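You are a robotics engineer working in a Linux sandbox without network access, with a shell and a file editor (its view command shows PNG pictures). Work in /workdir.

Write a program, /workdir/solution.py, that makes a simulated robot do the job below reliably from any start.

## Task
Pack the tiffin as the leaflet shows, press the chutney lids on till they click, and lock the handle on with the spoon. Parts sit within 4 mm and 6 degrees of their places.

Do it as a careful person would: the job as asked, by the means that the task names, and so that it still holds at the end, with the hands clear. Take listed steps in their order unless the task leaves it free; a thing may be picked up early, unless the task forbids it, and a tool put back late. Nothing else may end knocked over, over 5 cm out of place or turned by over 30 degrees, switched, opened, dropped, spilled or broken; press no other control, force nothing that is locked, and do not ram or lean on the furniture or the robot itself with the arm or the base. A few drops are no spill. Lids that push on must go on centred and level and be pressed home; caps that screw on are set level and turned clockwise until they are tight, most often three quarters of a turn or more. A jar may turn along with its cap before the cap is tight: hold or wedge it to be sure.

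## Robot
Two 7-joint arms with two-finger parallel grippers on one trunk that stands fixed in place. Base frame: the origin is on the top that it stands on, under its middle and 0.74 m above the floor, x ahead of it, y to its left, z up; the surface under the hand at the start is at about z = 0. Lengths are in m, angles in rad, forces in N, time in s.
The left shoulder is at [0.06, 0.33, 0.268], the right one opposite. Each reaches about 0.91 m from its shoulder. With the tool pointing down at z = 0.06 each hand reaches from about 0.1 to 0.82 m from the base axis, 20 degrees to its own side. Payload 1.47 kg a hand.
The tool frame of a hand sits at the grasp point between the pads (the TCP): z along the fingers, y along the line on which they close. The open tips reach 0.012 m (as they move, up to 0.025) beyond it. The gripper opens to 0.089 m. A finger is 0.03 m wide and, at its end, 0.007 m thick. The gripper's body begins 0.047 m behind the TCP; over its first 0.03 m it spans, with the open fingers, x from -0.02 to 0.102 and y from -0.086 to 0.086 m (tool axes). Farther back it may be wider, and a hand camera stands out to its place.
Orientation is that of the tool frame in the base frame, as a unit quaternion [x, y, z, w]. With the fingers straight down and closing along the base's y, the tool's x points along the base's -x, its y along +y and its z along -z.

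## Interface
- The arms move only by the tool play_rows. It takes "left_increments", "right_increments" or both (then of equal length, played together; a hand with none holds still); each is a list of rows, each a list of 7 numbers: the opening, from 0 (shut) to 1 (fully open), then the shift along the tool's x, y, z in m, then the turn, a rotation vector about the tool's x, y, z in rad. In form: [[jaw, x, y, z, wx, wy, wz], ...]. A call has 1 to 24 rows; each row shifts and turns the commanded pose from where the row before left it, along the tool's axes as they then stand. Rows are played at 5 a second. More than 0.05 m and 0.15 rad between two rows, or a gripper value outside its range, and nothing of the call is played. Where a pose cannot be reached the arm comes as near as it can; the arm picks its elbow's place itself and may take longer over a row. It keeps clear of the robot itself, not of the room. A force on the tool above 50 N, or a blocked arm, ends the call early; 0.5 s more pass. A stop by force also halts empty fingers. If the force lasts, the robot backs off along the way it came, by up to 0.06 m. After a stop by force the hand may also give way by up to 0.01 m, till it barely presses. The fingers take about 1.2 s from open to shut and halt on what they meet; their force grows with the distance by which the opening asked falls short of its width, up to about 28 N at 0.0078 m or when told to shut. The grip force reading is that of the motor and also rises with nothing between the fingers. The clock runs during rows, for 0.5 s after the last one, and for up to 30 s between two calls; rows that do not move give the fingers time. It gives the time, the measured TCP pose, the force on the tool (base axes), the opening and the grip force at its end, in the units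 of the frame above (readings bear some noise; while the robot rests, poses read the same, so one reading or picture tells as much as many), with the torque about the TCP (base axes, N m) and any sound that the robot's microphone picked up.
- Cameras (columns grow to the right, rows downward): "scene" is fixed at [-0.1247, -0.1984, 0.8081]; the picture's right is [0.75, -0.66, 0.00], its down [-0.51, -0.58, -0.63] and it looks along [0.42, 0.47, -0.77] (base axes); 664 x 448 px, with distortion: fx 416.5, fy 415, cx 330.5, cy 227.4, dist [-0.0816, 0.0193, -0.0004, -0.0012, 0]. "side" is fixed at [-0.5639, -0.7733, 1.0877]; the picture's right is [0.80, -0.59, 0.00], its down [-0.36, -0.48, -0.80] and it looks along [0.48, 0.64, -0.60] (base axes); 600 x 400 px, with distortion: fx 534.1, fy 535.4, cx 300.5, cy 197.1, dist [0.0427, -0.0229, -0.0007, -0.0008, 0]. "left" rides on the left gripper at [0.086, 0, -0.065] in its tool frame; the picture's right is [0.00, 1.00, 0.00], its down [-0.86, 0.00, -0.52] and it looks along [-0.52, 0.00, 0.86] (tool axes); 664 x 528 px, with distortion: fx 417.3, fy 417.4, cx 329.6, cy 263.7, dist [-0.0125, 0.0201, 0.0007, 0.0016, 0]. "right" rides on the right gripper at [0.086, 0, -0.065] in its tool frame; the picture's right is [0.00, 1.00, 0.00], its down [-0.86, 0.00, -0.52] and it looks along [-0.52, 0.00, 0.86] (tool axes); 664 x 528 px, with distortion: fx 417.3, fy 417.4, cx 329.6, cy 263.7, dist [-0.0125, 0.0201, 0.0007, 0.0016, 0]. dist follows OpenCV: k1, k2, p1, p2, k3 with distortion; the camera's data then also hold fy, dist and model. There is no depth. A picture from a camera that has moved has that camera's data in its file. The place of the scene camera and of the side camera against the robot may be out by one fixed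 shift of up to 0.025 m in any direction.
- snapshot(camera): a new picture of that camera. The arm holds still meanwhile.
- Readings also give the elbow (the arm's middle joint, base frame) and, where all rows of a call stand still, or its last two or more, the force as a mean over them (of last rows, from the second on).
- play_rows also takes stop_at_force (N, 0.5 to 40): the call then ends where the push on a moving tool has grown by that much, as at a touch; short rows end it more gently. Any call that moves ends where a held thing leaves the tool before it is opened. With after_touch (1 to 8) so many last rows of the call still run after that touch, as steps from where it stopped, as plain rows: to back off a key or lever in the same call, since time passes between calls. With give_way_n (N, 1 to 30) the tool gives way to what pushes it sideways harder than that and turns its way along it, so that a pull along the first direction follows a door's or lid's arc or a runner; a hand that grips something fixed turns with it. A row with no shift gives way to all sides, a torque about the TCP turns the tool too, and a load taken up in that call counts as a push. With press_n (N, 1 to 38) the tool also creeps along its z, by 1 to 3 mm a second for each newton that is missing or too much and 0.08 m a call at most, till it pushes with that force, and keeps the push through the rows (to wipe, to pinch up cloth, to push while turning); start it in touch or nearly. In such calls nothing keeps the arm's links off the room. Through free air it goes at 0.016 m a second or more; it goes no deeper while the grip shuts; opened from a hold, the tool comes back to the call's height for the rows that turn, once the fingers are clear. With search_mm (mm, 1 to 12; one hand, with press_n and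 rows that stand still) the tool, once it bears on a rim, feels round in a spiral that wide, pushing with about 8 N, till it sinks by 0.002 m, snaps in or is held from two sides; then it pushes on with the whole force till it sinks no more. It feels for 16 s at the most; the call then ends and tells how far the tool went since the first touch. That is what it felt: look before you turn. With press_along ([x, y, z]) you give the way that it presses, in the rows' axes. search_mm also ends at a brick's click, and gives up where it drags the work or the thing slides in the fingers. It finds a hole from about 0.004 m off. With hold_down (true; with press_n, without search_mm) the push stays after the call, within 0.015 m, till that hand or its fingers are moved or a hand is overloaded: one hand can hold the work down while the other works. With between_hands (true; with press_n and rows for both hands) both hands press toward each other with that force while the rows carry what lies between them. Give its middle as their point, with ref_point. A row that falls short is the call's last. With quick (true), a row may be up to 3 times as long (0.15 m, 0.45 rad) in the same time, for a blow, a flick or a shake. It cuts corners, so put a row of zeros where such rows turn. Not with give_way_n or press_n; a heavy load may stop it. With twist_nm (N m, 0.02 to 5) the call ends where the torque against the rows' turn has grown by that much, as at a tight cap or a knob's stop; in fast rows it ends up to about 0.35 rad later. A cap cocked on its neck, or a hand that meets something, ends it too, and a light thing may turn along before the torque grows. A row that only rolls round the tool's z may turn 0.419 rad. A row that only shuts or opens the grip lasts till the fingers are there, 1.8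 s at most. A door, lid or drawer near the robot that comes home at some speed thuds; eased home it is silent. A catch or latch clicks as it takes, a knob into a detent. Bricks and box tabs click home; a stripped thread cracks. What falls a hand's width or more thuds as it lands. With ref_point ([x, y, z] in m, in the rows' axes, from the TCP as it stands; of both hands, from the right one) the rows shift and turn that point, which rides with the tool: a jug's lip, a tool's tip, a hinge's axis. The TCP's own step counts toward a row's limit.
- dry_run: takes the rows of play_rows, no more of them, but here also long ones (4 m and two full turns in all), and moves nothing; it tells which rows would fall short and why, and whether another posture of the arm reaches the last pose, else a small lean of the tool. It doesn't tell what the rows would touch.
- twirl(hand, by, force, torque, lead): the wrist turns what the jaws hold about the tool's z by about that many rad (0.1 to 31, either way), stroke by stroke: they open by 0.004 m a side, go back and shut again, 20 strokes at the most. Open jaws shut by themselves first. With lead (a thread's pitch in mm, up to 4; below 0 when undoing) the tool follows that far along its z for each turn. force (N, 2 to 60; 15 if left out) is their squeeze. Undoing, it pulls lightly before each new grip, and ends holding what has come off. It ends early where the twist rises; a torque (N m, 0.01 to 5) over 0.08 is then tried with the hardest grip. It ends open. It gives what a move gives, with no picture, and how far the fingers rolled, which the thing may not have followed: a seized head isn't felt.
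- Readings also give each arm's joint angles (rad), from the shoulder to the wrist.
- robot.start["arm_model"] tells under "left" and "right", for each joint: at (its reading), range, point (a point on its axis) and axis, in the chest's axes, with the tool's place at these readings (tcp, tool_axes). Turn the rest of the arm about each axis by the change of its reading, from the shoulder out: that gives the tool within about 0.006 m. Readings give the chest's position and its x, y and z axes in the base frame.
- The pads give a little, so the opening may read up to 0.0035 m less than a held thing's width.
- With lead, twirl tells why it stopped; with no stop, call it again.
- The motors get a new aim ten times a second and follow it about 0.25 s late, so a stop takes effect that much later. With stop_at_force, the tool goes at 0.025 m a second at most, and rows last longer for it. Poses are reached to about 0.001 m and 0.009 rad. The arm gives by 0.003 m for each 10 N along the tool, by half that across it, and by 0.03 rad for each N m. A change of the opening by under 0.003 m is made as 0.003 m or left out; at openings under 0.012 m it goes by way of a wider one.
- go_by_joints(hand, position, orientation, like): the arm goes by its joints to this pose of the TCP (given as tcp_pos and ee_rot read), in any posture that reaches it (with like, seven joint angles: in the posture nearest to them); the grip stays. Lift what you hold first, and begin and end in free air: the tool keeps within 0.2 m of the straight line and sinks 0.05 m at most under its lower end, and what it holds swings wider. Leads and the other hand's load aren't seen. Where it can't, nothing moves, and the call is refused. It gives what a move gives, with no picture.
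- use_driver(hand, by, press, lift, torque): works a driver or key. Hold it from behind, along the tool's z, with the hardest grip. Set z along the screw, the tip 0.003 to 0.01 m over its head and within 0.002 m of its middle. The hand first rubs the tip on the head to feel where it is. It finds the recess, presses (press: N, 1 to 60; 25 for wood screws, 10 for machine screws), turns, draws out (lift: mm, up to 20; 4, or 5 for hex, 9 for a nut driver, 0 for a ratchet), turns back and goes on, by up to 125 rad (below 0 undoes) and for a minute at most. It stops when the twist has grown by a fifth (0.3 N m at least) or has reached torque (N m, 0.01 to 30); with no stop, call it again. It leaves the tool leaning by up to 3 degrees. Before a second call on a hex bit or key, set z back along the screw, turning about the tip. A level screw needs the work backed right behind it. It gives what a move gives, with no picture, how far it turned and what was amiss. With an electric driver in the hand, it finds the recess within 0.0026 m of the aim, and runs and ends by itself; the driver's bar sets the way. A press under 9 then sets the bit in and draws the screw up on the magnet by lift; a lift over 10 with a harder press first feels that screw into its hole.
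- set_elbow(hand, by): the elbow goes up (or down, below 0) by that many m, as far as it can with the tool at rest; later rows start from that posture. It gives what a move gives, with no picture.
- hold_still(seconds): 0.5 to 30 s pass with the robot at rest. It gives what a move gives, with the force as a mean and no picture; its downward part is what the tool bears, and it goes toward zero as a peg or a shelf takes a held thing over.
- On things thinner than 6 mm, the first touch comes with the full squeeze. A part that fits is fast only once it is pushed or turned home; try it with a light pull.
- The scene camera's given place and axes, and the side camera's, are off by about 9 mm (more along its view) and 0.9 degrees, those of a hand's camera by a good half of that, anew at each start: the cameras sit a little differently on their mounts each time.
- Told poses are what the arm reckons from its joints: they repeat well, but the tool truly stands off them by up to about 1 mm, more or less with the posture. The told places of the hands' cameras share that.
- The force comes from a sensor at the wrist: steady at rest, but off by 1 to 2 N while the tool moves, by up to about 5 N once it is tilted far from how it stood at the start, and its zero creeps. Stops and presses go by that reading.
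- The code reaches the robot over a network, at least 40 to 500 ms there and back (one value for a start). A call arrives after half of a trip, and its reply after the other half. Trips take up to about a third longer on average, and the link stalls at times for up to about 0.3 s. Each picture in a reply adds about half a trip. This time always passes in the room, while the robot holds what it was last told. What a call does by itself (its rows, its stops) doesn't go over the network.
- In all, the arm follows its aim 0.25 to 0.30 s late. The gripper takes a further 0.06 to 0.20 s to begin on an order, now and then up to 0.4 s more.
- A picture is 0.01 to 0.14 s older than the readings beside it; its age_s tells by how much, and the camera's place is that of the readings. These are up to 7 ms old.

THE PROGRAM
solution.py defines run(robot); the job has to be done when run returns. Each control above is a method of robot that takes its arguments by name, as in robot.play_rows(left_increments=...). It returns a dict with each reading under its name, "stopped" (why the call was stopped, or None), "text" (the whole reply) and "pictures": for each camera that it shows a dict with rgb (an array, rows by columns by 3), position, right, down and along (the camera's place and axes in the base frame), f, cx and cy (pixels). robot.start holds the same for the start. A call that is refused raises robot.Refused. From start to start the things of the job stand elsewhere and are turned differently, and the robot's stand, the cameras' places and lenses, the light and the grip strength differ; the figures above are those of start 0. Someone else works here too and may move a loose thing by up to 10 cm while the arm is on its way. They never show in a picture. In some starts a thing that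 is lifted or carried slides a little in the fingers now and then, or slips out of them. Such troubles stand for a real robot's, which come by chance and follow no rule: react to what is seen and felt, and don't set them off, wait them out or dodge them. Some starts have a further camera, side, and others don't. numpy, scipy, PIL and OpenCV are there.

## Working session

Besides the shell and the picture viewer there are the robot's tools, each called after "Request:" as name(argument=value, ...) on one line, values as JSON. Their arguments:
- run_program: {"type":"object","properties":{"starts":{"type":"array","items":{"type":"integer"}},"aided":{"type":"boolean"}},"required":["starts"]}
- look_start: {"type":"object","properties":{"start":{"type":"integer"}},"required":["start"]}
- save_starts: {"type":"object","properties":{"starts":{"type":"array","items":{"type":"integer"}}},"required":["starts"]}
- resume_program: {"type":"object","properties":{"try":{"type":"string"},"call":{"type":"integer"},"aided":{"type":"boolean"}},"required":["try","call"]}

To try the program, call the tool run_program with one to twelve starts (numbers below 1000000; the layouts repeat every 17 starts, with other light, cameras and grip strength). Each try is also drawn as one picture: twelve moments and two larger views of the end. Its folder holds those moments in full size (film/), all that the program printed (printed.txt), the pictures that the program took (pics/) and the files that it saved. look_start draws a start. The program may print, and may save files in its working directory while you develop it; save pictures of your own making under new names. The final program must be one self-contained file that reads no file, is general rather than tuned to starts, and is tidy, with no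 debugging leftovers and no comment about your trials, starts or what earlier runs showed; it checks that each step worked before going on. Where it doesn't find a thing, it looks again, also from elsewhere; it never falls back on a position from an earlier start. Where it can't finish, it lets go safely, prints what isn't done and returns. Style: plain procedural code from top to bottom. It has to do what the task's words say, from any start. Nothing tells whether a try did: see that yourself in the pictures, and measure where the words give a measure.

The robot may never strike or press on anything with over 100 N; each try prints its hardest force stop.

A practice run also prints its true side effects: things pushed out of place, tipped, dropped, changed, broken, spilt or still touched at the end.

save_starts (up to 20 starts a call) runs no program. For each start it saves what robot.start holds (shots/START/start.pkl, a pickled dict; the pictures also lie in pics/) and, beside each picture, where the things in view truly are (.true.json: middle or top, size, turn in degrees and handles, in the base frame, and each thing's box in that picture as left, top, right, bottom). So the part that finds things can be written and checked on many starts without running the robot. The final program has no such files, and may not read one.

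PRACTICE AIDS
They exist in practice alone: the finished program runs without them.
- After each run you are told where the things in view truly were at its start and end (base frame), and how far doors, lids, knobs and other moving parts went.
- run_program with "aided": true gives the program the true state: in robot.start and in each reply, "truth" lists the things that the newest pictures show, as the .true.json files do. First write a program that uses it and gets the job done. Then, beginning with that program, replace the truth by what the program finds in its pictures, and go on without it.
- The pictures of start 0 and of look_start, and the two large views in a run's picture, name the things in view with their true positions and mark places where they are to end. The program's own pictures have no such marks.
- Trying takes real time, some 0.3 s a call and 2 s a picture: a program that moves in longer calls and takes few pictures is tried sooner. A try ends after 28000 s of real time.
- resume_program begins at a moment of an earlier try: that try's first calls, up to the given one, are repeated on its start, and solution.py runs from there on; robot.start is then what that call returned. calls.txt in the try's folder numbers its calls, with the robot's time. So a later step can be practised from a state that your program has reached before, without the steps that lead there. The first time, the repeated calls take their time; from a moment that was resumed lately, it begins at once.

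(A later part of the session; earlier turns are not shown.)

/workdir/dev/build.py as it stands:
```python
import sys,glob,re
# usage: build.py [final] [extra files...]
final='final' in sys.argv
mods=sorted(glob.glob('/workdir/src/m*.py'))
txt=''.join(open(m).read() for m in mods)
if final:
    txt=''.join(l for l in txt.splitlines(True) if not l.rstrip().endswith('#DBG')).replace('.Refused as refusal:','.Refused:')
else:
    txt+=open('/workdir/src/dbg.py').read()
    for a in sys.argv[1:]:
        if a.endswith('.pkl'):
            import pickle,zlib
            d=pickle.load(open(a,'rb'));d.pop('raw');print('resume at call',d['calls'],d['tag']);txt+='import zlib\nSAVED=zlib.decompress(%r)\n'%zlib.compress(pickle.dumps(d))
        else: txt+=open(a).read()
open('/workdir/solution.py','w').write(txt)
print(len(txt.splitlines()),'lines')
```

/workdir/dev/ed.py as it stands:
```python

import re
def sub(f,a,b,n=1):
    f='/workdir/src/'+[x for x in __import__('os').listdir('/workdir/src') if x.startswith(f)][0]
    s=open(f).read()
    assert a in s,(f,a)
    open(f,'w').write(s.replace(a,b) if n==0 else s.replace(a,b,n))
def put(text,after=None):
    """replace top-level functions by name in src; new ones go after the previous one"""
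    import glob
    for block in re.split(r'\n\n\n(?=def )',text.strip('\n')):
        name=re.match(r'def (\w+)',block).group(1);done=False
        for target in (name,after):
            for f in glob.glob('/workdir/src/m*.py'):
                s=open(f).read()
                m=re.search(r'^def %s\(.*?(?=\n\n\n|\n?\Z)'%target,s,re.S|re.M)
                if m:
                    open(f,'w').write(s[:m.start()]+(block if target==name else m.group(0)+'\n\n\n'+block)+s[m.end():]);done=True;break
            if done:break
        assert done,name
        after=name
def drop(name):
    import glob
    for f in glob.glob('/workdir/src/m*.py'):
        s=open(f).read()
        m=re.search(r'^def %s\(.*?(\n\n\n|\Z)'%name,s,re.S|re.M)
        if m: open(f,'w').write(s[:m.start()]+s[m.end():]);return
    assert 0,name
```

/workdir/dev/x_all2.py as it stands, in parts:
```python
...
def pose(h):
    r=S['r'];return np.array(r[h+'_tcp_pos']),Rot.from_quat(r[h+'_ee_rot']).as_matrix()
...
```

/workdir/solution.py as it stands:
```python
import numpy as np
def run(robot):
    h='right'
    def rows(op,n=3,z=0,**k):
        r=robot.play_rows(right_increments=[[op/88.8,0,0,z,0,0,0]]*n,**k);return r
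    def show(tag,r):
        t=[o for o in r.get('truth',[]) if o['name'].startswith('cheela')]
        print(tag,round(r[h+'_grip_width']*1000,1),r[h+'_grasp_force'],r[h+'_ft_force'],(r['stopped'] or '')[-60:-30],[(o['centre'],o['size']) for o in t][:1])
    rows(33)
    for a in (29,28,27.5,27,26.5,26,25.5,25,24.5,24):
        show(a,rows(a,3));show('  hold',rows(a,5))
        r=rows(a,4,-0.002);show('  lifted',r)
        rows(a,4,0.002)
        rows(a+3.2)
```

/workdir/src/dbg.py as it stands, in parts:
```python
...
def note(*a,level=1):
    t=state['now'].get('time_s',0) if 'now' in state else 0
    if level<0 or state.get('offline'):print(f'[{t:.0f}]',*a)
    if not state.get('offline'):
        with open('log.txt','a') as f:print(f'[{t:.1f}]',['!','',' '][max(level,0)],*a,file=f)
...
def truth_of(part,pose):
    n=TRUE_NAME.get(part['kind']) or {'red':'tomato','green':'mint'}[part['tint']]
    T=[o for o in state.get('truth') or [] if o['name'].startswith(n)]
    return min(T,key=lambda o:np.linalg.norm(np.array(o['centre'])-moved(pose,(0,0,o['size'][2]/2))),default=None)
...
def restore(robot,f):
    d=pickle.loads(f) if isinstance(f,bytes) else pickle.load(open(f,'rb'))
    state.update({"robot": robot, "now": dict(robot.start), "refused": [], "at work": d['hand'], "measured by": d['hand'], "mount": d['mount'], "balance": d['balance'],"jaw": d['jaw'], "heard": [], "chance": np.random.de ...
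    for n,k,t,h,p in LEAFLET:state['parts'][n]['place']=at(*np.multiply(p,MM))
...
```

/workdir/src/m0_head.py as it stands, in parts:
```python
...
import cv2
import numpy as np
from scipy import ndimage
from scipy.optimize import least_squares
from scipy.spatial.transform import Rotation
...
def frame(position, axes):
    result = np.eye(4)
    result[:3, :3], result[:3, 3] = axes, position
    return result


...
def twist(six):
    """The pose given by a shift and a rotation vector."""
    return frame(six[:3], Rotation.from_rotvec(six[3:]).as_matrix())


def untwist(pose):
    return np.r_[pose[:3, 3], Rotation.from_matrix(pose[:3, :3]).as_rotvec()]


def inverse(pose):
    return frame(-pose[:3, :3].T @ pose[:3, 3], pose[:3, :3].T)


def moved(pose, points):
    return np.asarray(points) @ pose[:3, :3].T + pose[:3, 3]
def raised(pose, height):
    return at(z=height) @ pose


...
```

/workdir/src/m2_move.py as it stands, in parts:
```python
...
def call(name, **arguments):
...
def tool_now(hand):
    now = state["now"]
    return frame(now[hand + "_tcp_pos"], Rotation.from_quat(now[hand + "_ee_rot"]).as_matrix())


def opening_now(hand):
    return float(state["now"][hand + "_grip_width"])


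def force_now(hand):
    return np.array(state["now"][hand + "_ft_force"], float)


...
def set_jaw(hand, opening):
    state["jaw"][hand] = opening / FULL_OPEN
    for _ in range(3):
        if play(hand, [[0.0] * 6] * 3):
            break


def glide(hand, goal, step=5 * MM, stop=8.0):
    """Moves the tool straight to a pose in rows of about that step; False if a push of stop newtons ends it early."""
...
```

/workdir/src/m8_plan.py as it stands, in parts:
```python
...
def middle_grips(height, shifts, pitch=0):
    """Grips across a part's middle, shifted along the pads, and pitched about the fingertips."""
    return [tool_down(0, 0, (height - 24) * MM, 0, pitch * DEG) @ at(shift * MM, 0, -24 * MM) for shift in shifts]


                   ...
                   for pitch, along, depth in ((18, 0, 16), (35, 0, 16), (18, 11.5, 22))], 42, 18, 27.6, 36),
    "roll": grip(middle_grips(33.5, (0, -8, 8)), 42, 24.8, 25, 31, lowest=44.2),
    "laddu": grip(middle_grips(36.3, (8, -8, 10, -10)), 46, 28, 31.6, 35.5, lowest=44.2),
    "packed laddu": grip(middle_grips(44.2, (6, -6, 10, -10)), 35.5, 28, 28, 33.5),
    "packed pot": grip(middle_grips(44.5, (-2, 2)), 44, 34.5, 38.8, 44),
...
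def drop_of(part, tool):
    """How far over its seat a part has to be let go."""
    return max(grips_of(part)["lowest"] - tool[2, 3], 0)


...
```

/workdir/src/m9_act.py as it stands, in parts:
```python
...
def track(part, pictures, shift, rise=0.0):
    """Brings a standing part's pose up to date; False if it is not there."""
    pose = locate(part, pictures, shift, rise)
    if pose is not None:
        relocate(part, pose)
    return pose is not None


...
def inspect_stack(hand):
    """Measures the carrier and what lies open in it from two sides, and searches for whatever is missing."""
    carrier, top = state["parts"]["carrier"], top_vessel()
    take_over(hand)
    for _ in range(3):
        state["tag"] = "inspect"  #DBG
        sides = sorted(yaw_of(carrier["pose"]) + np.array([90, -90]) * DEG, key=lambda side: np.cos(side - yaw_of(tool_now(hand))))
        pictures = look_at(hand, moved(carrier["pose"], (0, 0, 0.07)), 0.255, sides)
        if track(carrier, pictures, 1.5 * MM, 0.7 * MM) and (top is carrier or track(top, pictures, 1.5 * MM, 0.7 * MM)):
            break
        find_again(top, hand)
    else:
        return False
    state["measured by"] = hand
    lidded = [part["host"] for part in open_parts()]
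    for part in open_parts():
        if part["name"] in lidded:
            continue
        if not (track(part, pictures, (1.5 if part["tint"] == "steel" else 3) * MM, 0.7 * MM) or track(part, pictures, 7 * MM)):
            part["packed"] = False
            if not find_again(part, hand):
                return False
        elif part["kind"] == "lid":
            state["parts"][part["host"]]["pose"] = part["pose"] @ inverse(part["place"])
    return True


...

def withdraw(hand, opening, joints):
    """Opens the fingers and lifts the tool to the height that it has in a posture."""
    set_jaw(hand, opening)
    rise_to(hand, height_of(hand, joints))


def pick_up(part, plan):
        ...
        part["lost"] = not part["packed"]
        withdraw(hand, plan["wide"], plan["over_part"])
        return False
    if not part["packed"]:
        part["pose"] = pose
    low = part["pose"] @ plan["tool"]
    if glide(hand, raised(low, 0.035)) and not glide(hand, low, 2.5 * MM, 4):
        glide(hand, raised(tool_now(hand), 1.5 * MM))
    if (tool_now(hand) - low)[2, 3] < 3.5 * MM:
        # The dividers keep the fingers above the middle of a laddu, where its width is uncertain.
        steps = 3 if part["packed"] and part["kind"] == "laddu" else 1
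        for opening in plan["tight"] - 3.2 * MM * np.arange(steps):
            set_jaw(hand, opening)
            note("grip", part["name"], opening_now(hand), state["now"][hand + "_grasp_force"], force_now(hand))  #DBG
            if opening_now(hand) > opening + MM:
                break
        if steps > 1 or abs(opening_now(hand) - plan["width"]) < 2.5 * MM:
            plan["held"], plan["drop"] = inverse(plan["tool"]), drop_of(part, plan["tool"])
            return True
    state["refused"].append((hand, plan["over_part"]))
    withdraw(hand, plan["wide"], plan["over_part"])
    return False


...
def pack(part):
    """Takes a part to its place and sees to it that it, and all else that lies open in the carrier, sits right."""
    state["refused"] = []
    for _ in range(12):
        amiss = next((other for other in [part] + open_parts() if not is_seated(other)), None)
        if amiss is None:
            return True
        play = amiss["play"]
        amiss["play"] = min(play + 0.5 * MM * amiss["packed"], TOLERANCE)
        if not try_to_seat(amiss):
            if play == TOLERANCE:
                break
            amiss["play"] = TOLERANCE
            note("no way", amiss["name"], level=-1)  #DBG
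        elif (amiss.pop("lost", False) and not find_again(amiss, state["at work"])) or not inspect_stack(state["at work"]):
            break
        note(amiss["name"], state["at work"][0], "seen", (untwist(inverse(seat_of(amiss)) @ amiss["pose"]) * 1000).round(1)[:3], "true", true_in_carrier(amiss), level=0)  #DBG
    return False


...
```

View /workdir/pics/a.png

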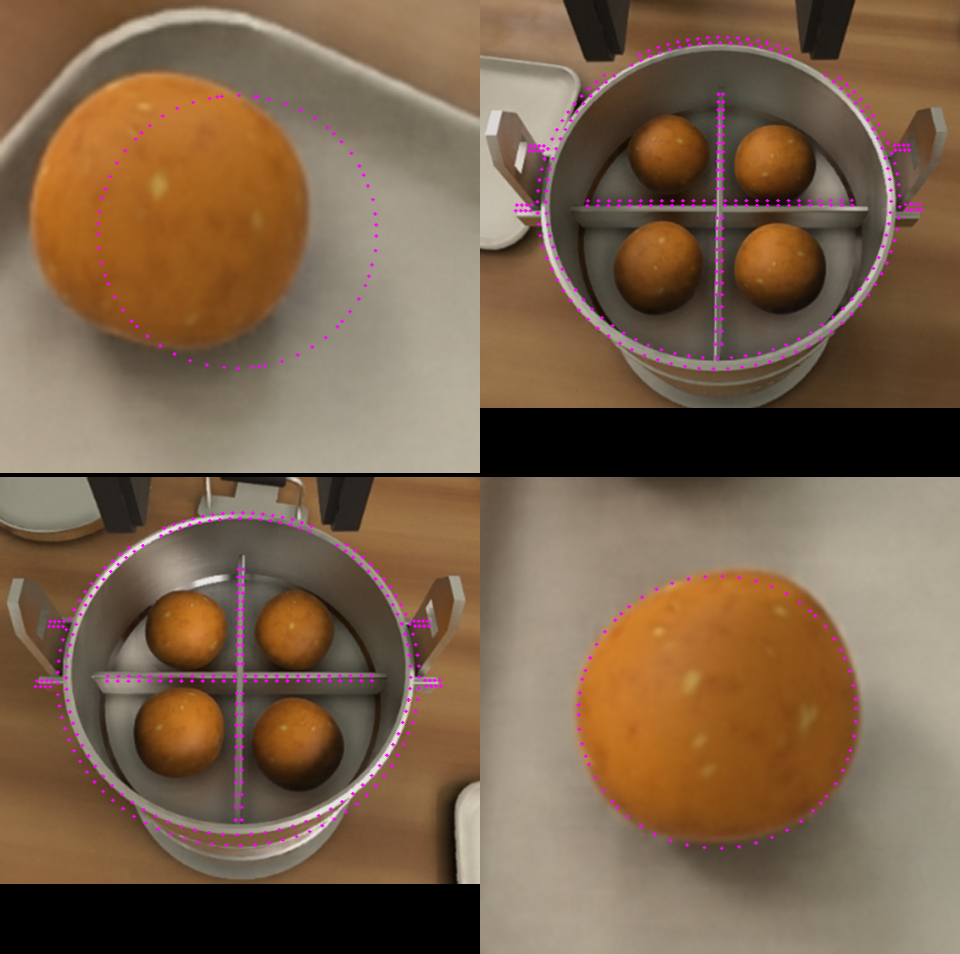

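```bash
cd /workdir && python3 - <<'E'
exec(open('dev/ed.py').read())
sub('m0','''def inverse(pose):
    return frame(-pose[:3, :3].T @ pose[:3, 3], pose[:3, :3].T)


''','')
sub('m0','import numpy as np\n','import numpy as np\nfrom numpy.linalg import inv as inverse\n')
E
grep -n "pick first laddu" runs/019_start17/log.txt | head -1
cat > dev/x.py <<'E'
def run(robot):
    restore(robot,SAVED);hand=state['at work']
    for q in state['parts'].values(): q['pose']=twist(untwist(q['pose']))
    R=state['aim'][hand][:3,:3]
    for name,h in zip(('first','second','third','fourth'),(44.2,42,40,38)):
        part=state['parts'][name+' laddu']
        o=truth_of(part,part['pose']);c=np.array(o['centre']);c[2]=0.004
        low=frame(c+(0,0,h*MM),R)@at(8*MM)
        def show(tag):
            o=truth_of(part,at(*c));print(h,tag,round(opening_now(hand)*1000,1),state['now'][hand+'_grasp_force'],((o['centre']-c)*1000).round(),o['tilt'],force_now(hand))
        set_jaw(hand,0.04);glide(hand,raised(low,0.04));glide(hand,low)
        for a in (30,28.4,26.8,25.2,23.6):
            set_jaw(hand,(a+3.2)*MM);set_jaw(hand,a*MM);show(a)
            if opening_now(hand)>(a+1.5)*MM:break
        glide(hand,raised(low,(44.2-h+1)*MM),MM);show('up')
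        for _ in range(2):call('hold_still',seconds=15);show('held')
        glide(hand,raised(low,(44.2-h)*MM),MM)
        set_jaw(hand,(a+3.2)*MM);call('hold_still',seconds=5);show('let go')
        set_jaw(hand,0.04);show('open');glide(hand,raised(low,0.04))
E
python3 dev/build.py runs/019_start17/p$(printf %03d $(grep "picture.*pick first laddu" runs/019_start17/log.txt | head -1 | awk '{print $3}')).pkl dev/x.py
```

```text
584:[1066.1]   picture 74 left pick first laddu
resume at call 502 pick first laddu
1748 lines
```

Request:
resume_program(try="019_start17", call=502, aided=true)

```text
start 17: the program ran to its end; ended at 1296 s after 58 calls; force stops 0; side effects: none; picture: runs/021_start17/film.png
truly, at the start (base frame, m): tiffin carrier middle [0.254, 0.364, 0.09], turned -90.0 degrees; two-part tiffin tin middle [0.098, 0.518, 0.025], turned 175.0 degrees; two-part tiffin tin middle [0.176, 0.673, 0.025], turned -169.0 degrees; four-part tiffin tin middle [0.386, 0.739, 0.025], turned 137.0 degrees; shallow tiffin cover middle [0.396, 0.47, 0.009], turned -89.0 degrees; carrying handle middle [0.411, 0.322, 0.025], turned -2.0 degrees; locking spoon middle [0.45, 0.132, 0.019], turned -87.0 degrees; cheela roll middle [0.236, 0.238, 0.015], turned -4.0 degrees; cheela roll middle [0.233, 0.179, 0.015], turned 1.0 degrees; laddu middle [0.2, 0.121, 0.019], turned 88.0 degrees; laddu middle [0.197, 0.059, 0.019], turned 158.0 degrees; laddu middle [0.262, 0.118, 0.019], turned -132.0 degrees; laddu middle [0.259, 0.056, 0.019], turned -62.0 degrees; mint chutney pot middle [0.125, -0.072, 0.014], turned -137.0 degrees; tomato chutney pot middle [0.381, 0.171, 0.014], turned 24.0 degrees; chutney pot lid middle [0.628, 0.04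, 0.005], turned 91.0 degrees
truly, at the end (base frame, m): tiffin carrier middle [0.254, 0.365, 0.09], turned -89.0 degrees; two-part tiffin tin middle [0.254, 0.365, 0.073], turned 91.0 degrees; two-part tiffin tin middle [0.254, 0.365, 0.029], turned 91.0 degrees; four-part tiffin tin middle [0.253, 0.366, 0.117], turned -89.0 degrees; shallow tiffin cover middle [0.396, 0.47, 0.009], turned -89.0 degrees; carrying handle middle [0.411, 0.322, 0.025], turned -2.0 degrees; locking spoon middle [0.45, 0.132, 0.019], turned -87.0 degrees; cheela roll middle [0.236, 0.366, 0.021], turned -88.0 degrees; cheela roll middle [0.274, 0.365, 0.021], turned -89.0 degrees; laddu middle [0.193, 0.116, 0.018], turned 91.0 degrees; laddu middle [0.196, 0.053, 0.018], turned 173.0 degrees; laddu middle [0.271, 0.116, 0.018], turned -128.0 degrees; laddu middle [0.265, 0.063, 0.018], turned -57.0 degrees; mint chutney pot middle [0.224, 0.365, 0.068], turned 134.0 degrees; tomato chutney pot middle [0.281, 0.366, 0.068], turned -155.0 degrees; chutney pot lid middle [0.224, 0.365, 0.08], turned -88.0 degrees
44.2 30 30.0 0.0 [ 0.  0. 15.] 0 [-0.4  0.3 -0.4]
44.2 28.4 30.0 0.1 [ 0.  0. 15.] 0 [-0.3  0.1 -0.5]
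44.2 up 30.0 0.1 [ 0.  0. 15.] 0 [-0.3  0.2 -0.6]
44.2 held 30.0 0.1 [ 0.  0. 15.] 0 [-0.1  0.2 -0.5]
44.2 held 30.0 0.1 [ 0.  0. 15.] 0 [-0.3  0.2 -0.3]
44.2 let go 30.0 0.1 [ 0.  0. 15.] 0 [-0.3  0.1 -0.6]
44.2 open 40.1 0.1 [ 0.  0. 15.] 0 [-0.2 -0.1 -0.4]
42 30 30.0 0.5 [ 1.  0. 15.] 0 [-0.2  0.1 -0.3]
42 28.4 29.3 2.0 [ 1.  0. 16.] 1 [-0.5  0.8  2. ]
42 26.8 29.3 7.0 [-3. -6. 14.] 30 [-0.2  0.   0.2]
42 up 26.4 0.2 [-4. -6. 14.] 30 [ 0.  -0.2 -0.5]
42 held 26.4 0.0 [-4. -6. 14.] 30 [-0.3 -0.2 -0.7]
42 held 26.4 0.0 [-4. -6. 14.] 30 [-0.2 -0.2 -0.4]
42 let go 29.5 0.1 [-3. -6. 14.] 30 [-0.3 -0.1 -0.8]
42 open 39.6 0.0 [-1. -6. 14.] 35 [-0.1 -0.1 -0.8]
40 30 31.7 3.3 [ 0.  0. 14.] 34 [ 0.  -0.2 -0.7]
40 up 31.7 3.3 [ 0.  0. 19.] 34 [-0.5 -0.1 -0.5]
40 held 31.7 3.6 [ 0.  0. 19.] 34 [-0.1 -0.1 -0.9]
40 held 31.7 3.3 [ 0.  0. 19.] 35 [-0.3 -0.2 -0.8]
40 let go 34.3 0.2 [ 1. -1. 14.] 35 [-0.1 -0.1 -0.5]
40 open 40.3 0.1 [ 1. -1. 14.] 35 [-0.1 -0.3 -0.4]
38 30 31.7 3.8 [ 0. -1. 14.] 34 [-0.3  0.  -0.6]
38 up 31.7 4.2 [ 0.  0. 21.] 34 [-0.1  0.4 -1.1]
38 held 31.7 4.4 [ 0.  0. 21.] 34 [-0.1  0.2 -1.2]
38 held 31.7 4.0 [ 0.  0. 21.] 34 [-0.4  0.  -1.1]
38 let go 33.1 0.1 [ 0. -1. 14.] 35 [-0.4  0.2 -0.7]
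38 open 40.3 0.0 [ 0. -1. 14.] 35 [-0.2 -0.1 -0.9]
```

```bash
cd /workdir && cat > solution.py <<'E'
import numpy as np
def run(robot):
    h='right'
    def rows(op,n=3,z=0,**k):
        r=robot.play_rows(right_increments=[[op/88.8,0,0,z,0,0,0]]*n,**k);return r
    out=[]
    for a in (25.3,25.3,25.3,23.7,23.7,23.7,25.3,25.3,22.1,22.1,25.3,25.3,20.5,25.3,25.3):
        s=''
        for o in (a+6.4,a+3.2,a):
            r=rows(o);s+='!' if r['stopped'] else ''
        out.append(f"{a}: {r[h+'_grip_width']*1000:.1f} {r[h+'_grasp_force']} {rows(a)[h+'_grasp_force']}{s}")
    print(' | '.join(out))
E
```

```text
(no output)
```

Request:
resume_program(try="019_start19", call=161)

```text
start 19: the program ran to its end; ended at 406 s after 60 calls; force stops 0; side effects: tiffin roll1 is still touched; picture: runs/022_start19/film.png
truly, at the start (base frame, m): tiffin carrier middle [0.257, 0.213, 0.09], turned 25.0 degrees; two-part tiffin tin middle [0.208, 0.401, 0.025], turned 80.0 degrees; two-part tiffin tin middle [0.222, 0.595, 0.025], turned 169.0 degrees; four-part tiffin tin middle [0.463, 0.556, 0.025], turned 17.0 degrees; shallow tiffin cover middle [0.449, 0.304, 0.009], turned -70.0 degrees; carrying handle middle [0.464, 0.159, 0.025], turned 0.0 degrees; locking spoon middle [0.446, -0.107, 0.019], turned -83.0 degrees; cheela roll middle [0.284, 0.056, 0.015], turned -2.0 degrees; cheela roll middle [0.284, -0.004, 0.015], turned 3.0 degrees; laddu middle [0.253, -0.063, 0.019], turned 90.0 degrees; laddu middle [0.253, -0.125, 0.019], turned 160.0 degrees; laddu middle [0.315, -0.063, 0.019], turned -130.0 degrees; laddu middle [0.315, -0.125, 0.019], turned -60.0 degrees; mint chutney pot middle [0.076, 0.159, 0.014], turned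 -172.0 degrees; tomato chutney pot middle [0.585, -0.073, 0.014], turned 130.0 degrees; chutney pot lid middle [0.618, -0.163, 0.005], turned 76.0 degrees
truly, at the end (base frame, m): tiffin carrier middle [0.257, 0.213, 0.09], turned 25.0 degrees; two-part tiffin tin middle [0.208, 0.401, 0.025], turned 80.0 degrees; two-part tiffin tin middle [0.258, 0.213, 0.029], turned -156.0 degrees; four-part tiffin tin middle [0.463, 0.556, 0.025], turned 17.0 degrees; shallow tiffin cover middle [0.449, 0.304, 0.009], turned -70.0 degrees; carrying handle middle [0.464, 0.159, 0.025], turned 0.0 degrees; locking spoon middle [0.446, -0.107, 0.019], turned -83.0 degrees; cheela roll middle [0.283, 0.056, 0.015], turned -2.0 degrees; cheela roll middle [0.284, -0.004, 0.015], turned 3.0 degrees; laddu middle [0.253, -0.063, 0.019], turned 90.0 degrees; laddu middle [0.253, -0.125, 0.019], turned 160.0 degrees; laddu middle [0.315, -0.063, 0.019], turned -130.0 degrees; laddu middle [0.315, -0.125, 0.019], turned -60.0 degrees; mint chutney pot middle [0.076, 0.159, 0.014], turned -172.0 degrees; tomato chutney pot middle [0.585, -0.073, 0.014], turned 130.0 degrees; chutney pot lid middle [0.618, -0.163, 0.005], turned 76.0 degrees
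25.3: 25.9 1.1 1.1 | 25.3: 25.9 0.0 0.5! | 25.3: 25.7 0.4 0.7 | 23.7: 24.5 1.2 1.5 | 23.7: 30.0 1.4 0.5! | 23.7: 24.0 1.6 1.1 | 25.3: 25.9 0.5 0.3 | 25.3: 25.2 0.4 1.0 | 22.1: 23.3 1.7 2.0 | 22.1: 23.3 1.8 2.4 | 25.3: 25.2 0.1 0.6 | 25.3: 25.7 0.9 0.2 | 20.5: 22.3 3.4 3.2! | 25.3: 25.2 0.0 0.4 | 25.3: 25.2 0.3 0.2
```

```bash
cd /workdir && python3 - <<'E'
exec(open('dev/ed.py').read())
put('''
def squeeze(hand, plan):
    """Shuts the fingers softly, and further in small steps until they bear; False if they are not on the part then."""
    for tight in plan["tight"] - 1.6 * MM * np.arange(3 if plan["tight"] else 1):
        for opening in tight + 3.2 * MM * np.array([2, 1, 0]):
            set_jaw(hand, opening)
        note("grip", tight, opening_now(hand), state["now"][hand + "_grasp_force"], force_now(hand))  #DBG
        if state["now"][hand + "_grasp_force"] > 1:
            break
    return abs(opening_now(hand) - plan["width"]) < 2.5 * MM
''',after='withdraw')
s=open('src/m9_act.py').read()
a=s.index('    if (tool_now(hand) - low)[2, 3] < 3.5 * MM:');b=s.index('    state["refused"].append((hand, plan["over_part"]))')
s=s[:a]+'''    if (tool_now(hand) - low)[2, 3] < 3.5 * MM and squeeze(hand, plan):
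        plan["held"], plan["drop"] = inverse(plan["tool"]), drop_of(part, plan["tool"])
        return True
'''+s[b:]
open('src/m9_act.py','w').write(s)
sub('m8','42, 24.8, 25, 31, lowest=44.2','42, 25.3, 24.6, 31, lowest=44.2')
sub('m8','middle_grips(36.3, (8, -8, 10, -10)), 46, 28, 31.6, 35.5','middle_grips(37, (8, -8, 10, -10)), 46, 29.6, 31.2, 35.5')
sub('m8','35.5, 28, 28, 33.5','35.5, 25.6, 26, 33.5')
sub('m9','''        if not (track(part, pictures, (1.5 if part["tint"] == "steel" else 3) * MM, 0.7 * MM) or track(part, pictures, 7 * MM)):''',
'''        shift, rise = (1.5 if part["tint"] == "steel" else 3) * MM, 0.7 * MM * (part["host"] != top["name"])
        if not (track(part, pictures, shift, rise) or track(part, pictures, 7 * MM)):''')
sub('m9','play + 0.5 * MM * amiss["packed"]','play + 0.3 * MM * amiss["packed"]')
E
python3 dev/build.py
```

```text
1731 lines
```

Request:
run_program(starts=[17,18,19,20,21,22], aided=true)

```text
start 17: the program ran to its end; ended at 1563 s after 756 calls; force stops 0; side effects: none; picture: runs/023_start17/film.png
truly, at the start (base frame, m): tiffin carrier middle [0.254, 0.364, 0.09], turned -90.0 degrees; two-part tiffin tin middle [0.098, 0.518, 0.025], turned 175.0 degrees; two-part tiffin tin middle [0.176, 0.673, 0.025], turned -169.0 degrees; four-part tiffin tin middle [0.386, 0.739, 0.025], turned 137.0 degrees; shallow tiffin cover middle [0.396, 0.47, 0.009], turned -89.0 degrees; carrying handle middle [0.411, 0.322, 0.025], turned -2.0 degrees; locking spoon middle [0.45, 0.132, 0.019], turned -87.0 degrees; cheela roll middle [0.236, 0.238, 0.015], turned -4.0 degrees; cheela roll middle [0.233, 0.179, 0.015], turned 1.0 degrees; laddu middle [0.2, 0.121, 0.019], turned 88.0 degrees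; laddu middle [0.197, 0.059, 0.019], turned 158.0 degrees; laddu middle [0.262, 0.118, 0.019], turned -132.0 degrees; laddu middle [0.259, 0.056, 0.019], turned -62.0 degrees; mint chutney pot middle [0.125, -0.072, 0.014], turned -137.0 degrees; tomato chutney pot middle [0.381, 0.171, 0.014], turned 24.0 degrees; chutney pot lid middle [0.628, 0.04, 0.005], turned 91.0 degrees
truly, at the end (base frame, m): tiffin carrier middle [0.255, 0.364, 0.09], turned -90.0 degrees; two-part tiffin tin middle [0.255, 0.364, 0.073], turned 90.0 degrees; two-part tiffin tin middle [0.255, 0.364, 0.029], turned 90.0 degrees; four-part tiffin tin middle [0.256, 0.364, 0.117], turned -90.0 degrees; shallow tiffin cover middle [0.396, 0.47, 0.009], turned -89.0 degrees; carrying handle middle [0.411, 0.322, 0.025], turned -2.0 degrees; locking spoon middle [0.45, 0.132, 0.019], turned -87.0 degrees; cheela roll middle [0.236, 0.365, 0.021], turned -89.0 degrees; cheela roll middle [0.275, 0.363, 0.021], turned 90.0 degrees; laddu middle [0.272, 0.387, 0.112], turned 58.0 degrees; laddu middle [0.235, 0.385, 0.112], turned -101.0 degrees; laddu middle [0.277, 0.342, 0.112], turned -63.0 degrees; laddu middle [0.259, 0.056, 0.019], turned -62.0 degrees; mint chutney pot middle [0.227, 0.363, 0.068], turned 133.0 degrees; tomato chutney pot middle [0.282, 0.363, 0.068], turned -111.0 degrees; chutney pot lid middle [0.227, 0.363, 0.08], turned -89.0 degrees
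[1563] no way third laddu
Not done: third laddu
{'refused': 2, 'search': 4, ' plan ': 22}
lower l [0. 0. 0.]; 1roll l [1.3 1. 0. ] y-1.0; 2roll l [-0.3 0. 0. ]; middle l [ 1. 1. -0.]; red pot l [285.8 72.5 -54. ]; red pot l [285.8 72.5 -54. ]; red pot l [1.5 1.5 0. ]; green pot l [0.5 1.5 0. ]; red lid l None; green lid l [325.8 129.8 -75. ]; green lid l [ 0.5 1.5 -0. ]; upper l [1. 1. 0.] y-1.0; 1laddu l [-4.5 6.7 -1.5] t34; 1laddu l [ 0.4 0.6 -1.5] t35; 2laddu l [-2.3 6.4 -0.5] t12; 2laddu l [ 2. 6. -1.5] t35; 2laddu l [ 1. 2. -1.5] t35; 3laddu l [-1. -5. -1.5] t35; 3laddu l [-1. -5. -1.5] t35

start 18: the program ran to its end; ended at 2248 s after 1234 calls; force stops 0; side effects: none; picture: runs/023_start18/film.png
truly, at the start (base frame, m): tiffin carrier middle [0.249, 0.307, 0.09], turned -83.0 degrees; two-part tiffin tin middle [0.196, 0.485, 0.025], turned 16.0 degrees; two-part tiffin tin middle [0.236, 0.679, 0.025], turned -130.0 degrees; four-part tiffin tin middle [0.459, 0.607, 0.025], turned -98.0 degrees; shallow tiffin cover middle [0.435, 0.398, 0.009], turned -108.0 degrees; carrying handle middle [0.441, 0.238, 0.025], turned 4.0 degrees; locking spoon middle [0.433, 0.0, 0.019], turned -89.0 degrees; cheela roll middle [0.236, 0.155, 0.015], turned -23.0 degrees; cheela roll middle [0.215, 0.099, 0.015], turned -18.0 degrees; laddu middle [0.165, 0.054, 0.019], turned 69.0 degrees; laddu middle [0.143, -0.004, 0.019], turned 139.0 degrees; laddu middle [0.223, 0.032, 0.019], turned -151.0 degrees; laddu middle [0.201, -0.026, 0.019], turned -81.0 degrees; mint chutney pot middle [0.555, 0.045, 0.014], turned -1.0 degrees; tomato chutney pot middle [0.495, -0.065, 0.014], turned 173.0 degrees; chutney pot lid middle [0.36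, -0.053, 0.005], turned -92.0 degrees
truly, at the end (base frame, m): tiffin carrier middle [0.25, 0.307, 0.09], turned -79.0 degrees; two-part tiffin tin middle [0.25, 0.306, 0.029], turned -80.0 degrees; two-part tiffin tin middle [0.25, 0.306, 0.073], turned -79.0 degrees; four-part tiffin tin middle [0.251, 0.306, 0.117], turned 101.0 degrees; shallow tiffin cover middle [0.251, 0.307, 0.145], turned 101.0 degrees; carrying handle middle [0.251, 0.307, 0.178], turned 101.0 degrees; locking spoon middle [0.253, 0.292, 0.161], turned -79.0 degrees; cheela roll middle [0.269, 0.309, 0.021], turned -81.0 degrees; cheela roll middle [0.232, 0.302, 0.021], turned 100.0 degrees; laddu middle [0.224, 0.327, 0.112], turned -2.0 degrees; laddu middle [0.239, 0.282, 0.112], turned -87.0 degrees; laddu middle [0.279, 0.288, 0.112], turned -57.0 degrees; laddu middle [0.27, 0.331, 0.112], turned 161.0 degrees; mint chutney pot middle [0.222, 0.302, 0.068], turned 99.0 degrees; tomato chutney pot middle [0.276, 0.314, 0.068], turned 33.0 degrees; chutney pot lid middle [0.222, 0.302, 0.08], turned 175.0 degrees
{'FAILED': 1, 'search': 4, 'left the tool': 2, ' plan ': 33}
lower l [ 0.9 -1.1 0. ]; 1roll r [ 2.1 -2.1 0. ]; 2roll l [ 2.6 -0.5 0. ]; middle l [ 1. -0.1 -0. ] y1.0; red pot l [ 0.8 -1.3 0. ]; green pot l [-0.4 0.2 0. ]; red lid l None; red lid l None; green lid l [-1.6 -0.6 -0. ]; upper l [0.2 1. 0. ]; 1laddu l [-4.8 6.4 -1.5] t33; 1laddu l [-3.8 6.3 -1.5] t35; 1laddu l [ 0.6 2.4 -1.5] t35; 2laddu l [-9.2 -5. -1.5] t32; 2laddu l [-9. -4. -1.5] t35; 2laddu l [-8.8 -3. -1.5] t35; 2laddu l [-8.6 -2. -1.5] t35; 2laddu l [-8.6 -2. -1.5] t39; 2laddu l [-6.8 -3.4 -1.5] t39; 2laddu l [-6.8 -3.4 -1.5] t39; 2laddu l [-5.3 -0.6 -1.5] t35; 2laddu l [-3.2 0. -1.5] t35; 3laddu l [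 6.3 4.1 -0.5] t21; 3laddu l [ 6.1 3.1 -1.5] t32; 3laddu l [ 2. 2.8 -1.5] t35; 1laddu l [ 1.7 3.3 -1.5] t35; 4laddu l [ 1.8 1.6 -0.5]; cover l [ 0.2 1. -0. ]; handle l [ 0.2 1. -0.5]; spoon l [-0.4 0.1 0.4]

start 19: the program ran to its end; ended at 1944 s after 1025 calls; force stops 0; side effects: none; picture: runs/023_start19/film.png
truly, at the start (base frame, m): tiffin carrier middle [0.257, 0.213, 0.09], turned 25.0 degrees; two-part tiffin tin middle [0.208, 0.401, 0.025], turned 80.0 degrees; two-part tiffin tin middle [0.222, 0.595, 0.025], turned 169.0 degrees; four-part tiffin tin middle [0.463, 0.556, 0.025], turned 17.0 degrees; shallow tiffin cover middle [0.449, 0.304, 0.009], turned -70.0 degrees; carrying handle middle [0.464, 0.159, 0.025], turned 0.0 degrees; locking spoon middle [0.446, -0.107, 0.019], turned -83.0 degrees; cheela roll middle [0.284, 0.056, 0.015], turned -2.0 degrees; cheela roll middle [0.284, -0.004, 0.015], turned 3.0 degrees; laddu middle [0.253, -0.063, 0.019], turned 90.0 degrees; laddu middle [0.253, -0.125, 0.019], turned 160.0 degrees; laddu middle [0.315, -0.063, 0.019], turned -130.0 degrees; laddu middle [0.315, -0.125, 0.019], turned -60.0 degrees; mint chutney pot middle [0.076, 0.159, 0.014], turned -172.0 degrees; tomato chutney pot middle [0.585, -0.073, 0.014], turned 130.0 degrees; chutney pot lid middle [0.618, -0.163, 0.005], turned 76.0 degrees
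truly, at the end (base frame, m): tiffin carrier middle [0.251, 0.217, 0.09], turned 24.0 degrees; two-part tiffin tin middle [0.251, 0.218, 0.073], turned 24.0 degrees; two-part tiffin tin middle [0.251, 0.218, 0.029], turned -156.0 degrees; four-part tiffin tin middle [0.251, 0.218, 0.117], turned 24.0 degrees; shallow tiffin cover middle [0.252, 0.218, 0.145], turned 24.0 degrees; carrying handle middle [0.251, 0.218, 0.178], turned 24.0 degrees; locking spoon middle [0.268, 0.226, 0.161], turned 24.0 degrees; cheela roll middle [0.243, 0.236, 0.021], turned -157.0 degrees; cheela roll middle [0.26, 0.199, 0.021], turned 24.0 degrees; laddu middle [0.281, 0.206, 0.112], turned -98.0 degrees; laddu middle [0.242, 0.191, 0.112], turned -11.0 degrees; laddu middle [0.264, 0.251, 0.112], turned 73.0 degrees; laddu middle [0.224, 0.228, 0.112], turned 2.0 degrees; mint chutney pot middle [0.262, 0.191, 0.068], turned -57.0 degrees; tomato chutney pot middle [0.239, 0.242, 0.068], turned -55.0 degrees; chutney pot lid middle [0.262, 0.191, 0.08], turned -124.0 degrees
[1498] no way third laddu
{'FAILED': 2, 'search': 8, 'left the tool': 2, ' plan ': 29}
lower l [ 0.9 -0.4 0. ] y-1.0; 1roll r [0.4 0.7 0. ] y-1.0; 2roll r [ 1. -0.2 0. ] y-1.0; middle l [ 0.4 0.9 -0. ]; red pot r [0.1 0.1 0. ]; green pot r [0.3 0.8 0. ]; red lid r None; green lid r [-1. 0.3 -0. ]; upper l [1.8 1.4 0. ]; 1laddu l [ 4.2 1.1 -1.5] t35; 1laddu l [ 4.2 1.1 -1.5] t35; 1laddu l [ 3.7 2.4 -1.5] t35; 2laddu l [ 3.3 3.1 -1.5] t35; 2laddu l [ 3.3 3.1 -1.5] t35; 2laddu l [ 3.3 3.1 -1.5] t35; 3laddu l [ 3.3 -40.9 -1.5] t35; 3laddu l [-1.4 1.1 -1.5] t39; 3laddu l [-1.4 1.1 -1.5] t39; 4laddu l [ 3.6 1.2 -1.5] t35; 4laddu l [ 2.3 0.7 -1.5] t35; cover l [ 0.9 -0.4 -0. ] y-1.0; handle l [ 0.4 0.9 -0.5] y-1.0;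 spoon l [ 30.2 -374. -141.6] y-106.0; spoon l [3.5 1.3 0.4]

start 20: the program ran to its end; ended at 1546 s after 725 calls; force stops 0; side effects: none; picture: runs/023_start20/film.png
truly, at the start (base frame, m): tiffin carrier middle [0.295, 0.005, 0.09], turned -87.0 degrees; two-part tiffin tin middle [0.228, 0.185, 0.025], turned 70.0 degrees; two-part tiffin tin middle [0.218, 0.373, 0.025], turned 118.0 degrees; four-part tiffin tin middle [0.5, 0.364, 0.025], turned -94.0 degrees; shallow tiffin cover middle [0.436, 0.17, 0.009], turned -79.0 degrees; carrying handle middle [0.459, -0.034, 0.025], turned 2.0 degrees; locking spoon middle [0.489, -0.243, 0.019], turned -89.0 degrees; cheela roll middle [0.322, -0.168, 0.015], turned -1.0 degrees; cheela roll middle [0.323, -0.228, 0.015], turned 4.0 degrees; laddu middle [0.293, -0.287, 0.019], turned 91.0 degrees; laddu middle [0.293, -0.349, 0.019], turned 161.0 degrees; laddu middle [0.355, -0.286, 0.019], turned -129.0 degrees; laddu middle [0.355, -0.348, 0.019], turned -59.0 degrees; mint chutney pot middle [0.436, -0.15, 0.014], turned 88.0 degrees; tomato chutney pot middle [0.085, -0.205, 0.014], turned -88.0 degrees; chutney pot lid middle [0.582, -0.243, 0.005], turned -152.0 degrees
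truly, at the end (base frame, m): tiffin carrier middle [0.295, 0.005, 0.09], turned -87.0 degrees; two-part tiffin tin middle [0.295, 0.005, 0.073], turned 94.0 degrees; two-part tiffin tin middle [0.296, 0.004, 0.029], turned 93.0 degrees; four-part tiffin tin middle [0.295, 0.004, 0.117], turned 94.0 degrees; shallow tiffin cover middle [0.436, 0.17, 0.009], turned -79.0 degrees; carrying handle middle [0.459, -0.034, 0.025], turned 2.0 degrees; locking spoon middle [0.489, -0.243, 0.019], turned -89.0 degrees; cheela roll middle [0.277, 0.004, 0.021], turned -87.0 degrees; cheela roll middle [0.316, 0.007, 0.021], turned -88.0 degrees; laddu middle [0.293, -0.287, 0.019], turned 91.0 degrees; laddu middle [0.311, 0.023, 0.113], turned 108.0 degrees; laddu middle [0.272, 0.024, 0.112], turned 127.0 degrees; laddu middle [0.317, -0.017, 0.112], turned 107.0 degrees; mint chutney pot middle [0.267, -0.002, 0.068], turned -43.0 degrees; tomato chutney pot middle [0.325, 0.005, 0.068], turned -159.0 degrees; chutney pot lid middle [0.267, -0.002, 0.08], turned 106.0 degrees
[1546] no way third laddu
Not done: third laddu
{' plan ': 23}
lower l [-0. -0. 0.]; 1roll l [-1.3 1.1 0. ]; 2roll l [0.4 1. 0. ] y1.0; middle r [ 0. 0. -0.]; red pot l [0.5 0.5 0. ]; green pot l [0.5 0.4 0. ]; red lid r None; green lid r [ 4.5 0.2 -0. ]; upper l [0.1 1. 0. ]; 1laddu r [ 3. -4.3 -1.5] t30; 1laddu r [ 1.1 -1.2 -1.5] t35; 2laddu r [ 5.7 -2.2 -0.5] t14; 2laddu r [ 5.6 -4.2 -1.5] t35; 2laddu r [ 1.8 0. -1.5] t35; 3laddu r [ 4.9 -5.1 -0.5] t21; 3laddu r [ 4.9 -5.1 -0.5] t21

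start 21: the program ran to its end; ended at 1617 s after 802 calls; force stops 0; side effects: none; picture: runs/023_start21/film.png
truly, at the start (base frame, m): tiffin carrier middle [0.132, 0.089, 0.09], turned 10.0 degrees; two-part tiffin tin middle [0.249, 0.271, 0.025], turned -104.0 degrees; two-part tiffin tin middle [0.144, 0.485, 0.025], turned -116.0 degrees; four-part tiffin tin middle [0.37, 0.441, 0.025], turned 7.0 degrees; shallow tiffin cover middle [0.407, 0.268, 0.009], turned -95.0 degrees; carrying handle middle [0.316, 0.126, 0.025], turned -5.0 degrees; locking spoon middle [0.459, -0.131, 0.019], turned -90.0 degrees; cheela roll middle [0.216, -0.062, 0.015], turned 12.0 degrees; cheela roll middle [0.23, -0.12, 0.015], turned 17.0 degrees; laddu middle [0.214, -0.185, 0.019], turned 104.0 degrees; laddu middle [0.229, -0.245, 0.019], turned 174.0 degrees; laddu middle [0.275, -0.17, 0.019], turned -116.0 degrees; laddu middle [0.29, -0.23, 0.019], turned -46.0 degrees; mint chutney pot middle [0.383, -0.095, 0.014], turned 86.0 degrees; tomato chutney pot middle [0.558, -0.272, 0.014], turned 1.0 degrees; chutney pot lid middle [0.407, 0.009, 0.005], turned 103.0 degrees
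truly, at the end (base frame, m): tiffin carrier middle [0.126, 0.091, 0.09], turned 11.0 degrees; two-part tiffin tin middle [0.127, 0.093, 0.029], turned -169.0 degrees; two-part tiffin tin middle [0.143, 0.488, 0.025], turned -121.0 degrees; four-part tiffin tin middle [0.37, 0.441, 0.025], turned 7.0 degrees; shallow tiffin cover middle [0.407, 0.268, 0.009], turned -95.0 degrees; carrying handle middle [0.316, 0.126, 0.025], turned -5.0 degrees; locking spoon middle [0.459, -0.131, 0.019], turned -90.0 degrees; cheela roll middle [0.124, 0.112, 0.021], turned 10.0 degrees; cheela roll middle [0.13, 0.073, 0.021], turned -170.0 degrees; laddu middle [0.214, -0.185, 0.019], turned 104.0 degrees; laddu middle [0.229, -0.245, 0.019], turned 174.0 degrees; laddu middle [0.275, -0.17, 0.019], turned -116.0 degrees; laddu middle [0.29, -0.23, 0.019], turned -46.0 degrees; mint chutney pot middle [0.383, -0.095, 0.014], turned 86.0 degrees; tomato chutney pot middle [0.558, -0.272, 0.014], turned 1.0 degrees; chutney pot lid middle [0.407, 0.009, 0.005], turned 103.0 degrees
Not done: middle tin
{'refused': 1, 'FAILED': 1, 'search': 179, 'fall short': 1, ' plan ': 10}
lower r [150. 234.5 -4. ] y66.0; lower l [0. 0. 0.]; 1roll r [1.3 0.1 0. ] y-1.0; 2roll r [-0.3 -0.2 0. ] y-2.0

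start 22: the program ran to its end; ended at 572 s after 292 calls; force stops 0; side effects: none; picture: runs/023_start22/film.png
truly, at the start (base frame, m): tiffin carrier middle [0.27, 0.11, 0.09], turned -83.0 degrees; two-part tiffin tin middle [0.213, 0.286, 0.025], turned -76.0 degrees; two-part tiffin tin middle [0.157, 0.48, 0.025], turned -7.0 degrees; four-part tiffin tin middle [0.468, 0.462, 0.025], turned 1.0 degrees; shallow tiffin cover middle [0.456, 0.273, 0.009], turned -99.0 degrees; carrying handle middle [0.446, 0.125, 0.025], turned -2.0 degrees; locking spoon middle [0.499, -0.137, 0.019], turned -93.0 degrees; cheela roll middle [0.198, -0.048, 0.015], turned -4.0 degrees; cheela roll middle [0.196, -0.108, 0.015], turned 1.0 degrees; laddu middle [0.163, -0.166, 0.019], turned 88.0 degrees; laddu middle [0.162, -0.228, 0.019], turned 158.0 degrees; laddu middle [0.225, -0.168, 0.019], turned -132.0 degrees; laddu middle [0.224, -0.23, 0.019], turned -62.0 degrees; mint chutney pot middle [0.34, -0.27, 0.014], turned 82.0 degrees; tomato chutney pot middle [0.542, -0.302, 0.014], turned 7.0 degrees; chutney pot lid middle [0.602, -0.164, 0.005], turned 96.0 degrees
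truly, at the end (base frame, m): tiffin carrier middle [0.27, 0.11, 0.09], turned -83.0 degrees; two-part tiffin tin middle [0.27, 0.11, 0.029], turned -83.0 degrees; two-part tiffin tin middle [0.157, 0.48, 0.025], turned -7.0 degrees; four-part tiffin tin middle [0.468, 0.462, 0.025], turned 1.0 degrees; shallow tiffin cover middle [0.456, 0.273, 0.009], turned -99.0 degrees; carrying handle middle [0.446, 0.125, 0.025], turned -2.0 degrees; locking spoon middle [0.499, -0.137, 0.019], turned -93.0 degrees; cheela roll middle [0.289, 0.112, 0.021], turned -82.0 degrees; cheela roll middle [0.245, 0.107, 0.022], turned -84.0 degrees; laddu middle [0.163, -0.166, 0.019], turned 88.0 degrees; laddu middle [0.162, -0.228, 0.019], turned 158.0 degrees; laddu middle [0.225, -0.168, 0.019], turned -132.0 degrees; laddu middle [0.224, -0.23, 0.019], turned -62.0 degrees; mint chutney pot middle [0.34, -0.27, 0.014], turned 82.0 degrees; tomato chutney pot middle [0.542, -0.302, 0.014], turned 7.0 degrees; chutney pot lid middle [0.602, -0.164, 0.005], turned 96.0 degrees
[571] no way second roll
Not done: second roll
{'FAILED': 1, 'search': 41, 'left the tool': 1, 'thud': 1, ' plan ': 6}
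lower r [1.1 0.9 0. ]; 1roll r [0.3 0.1 0. ] y1.0; 2roll r [-0.1 -6.2 1. ] y-1.0 t31; 2roll r [-0.1 -6.2 1. ] y-1.0 t31
```

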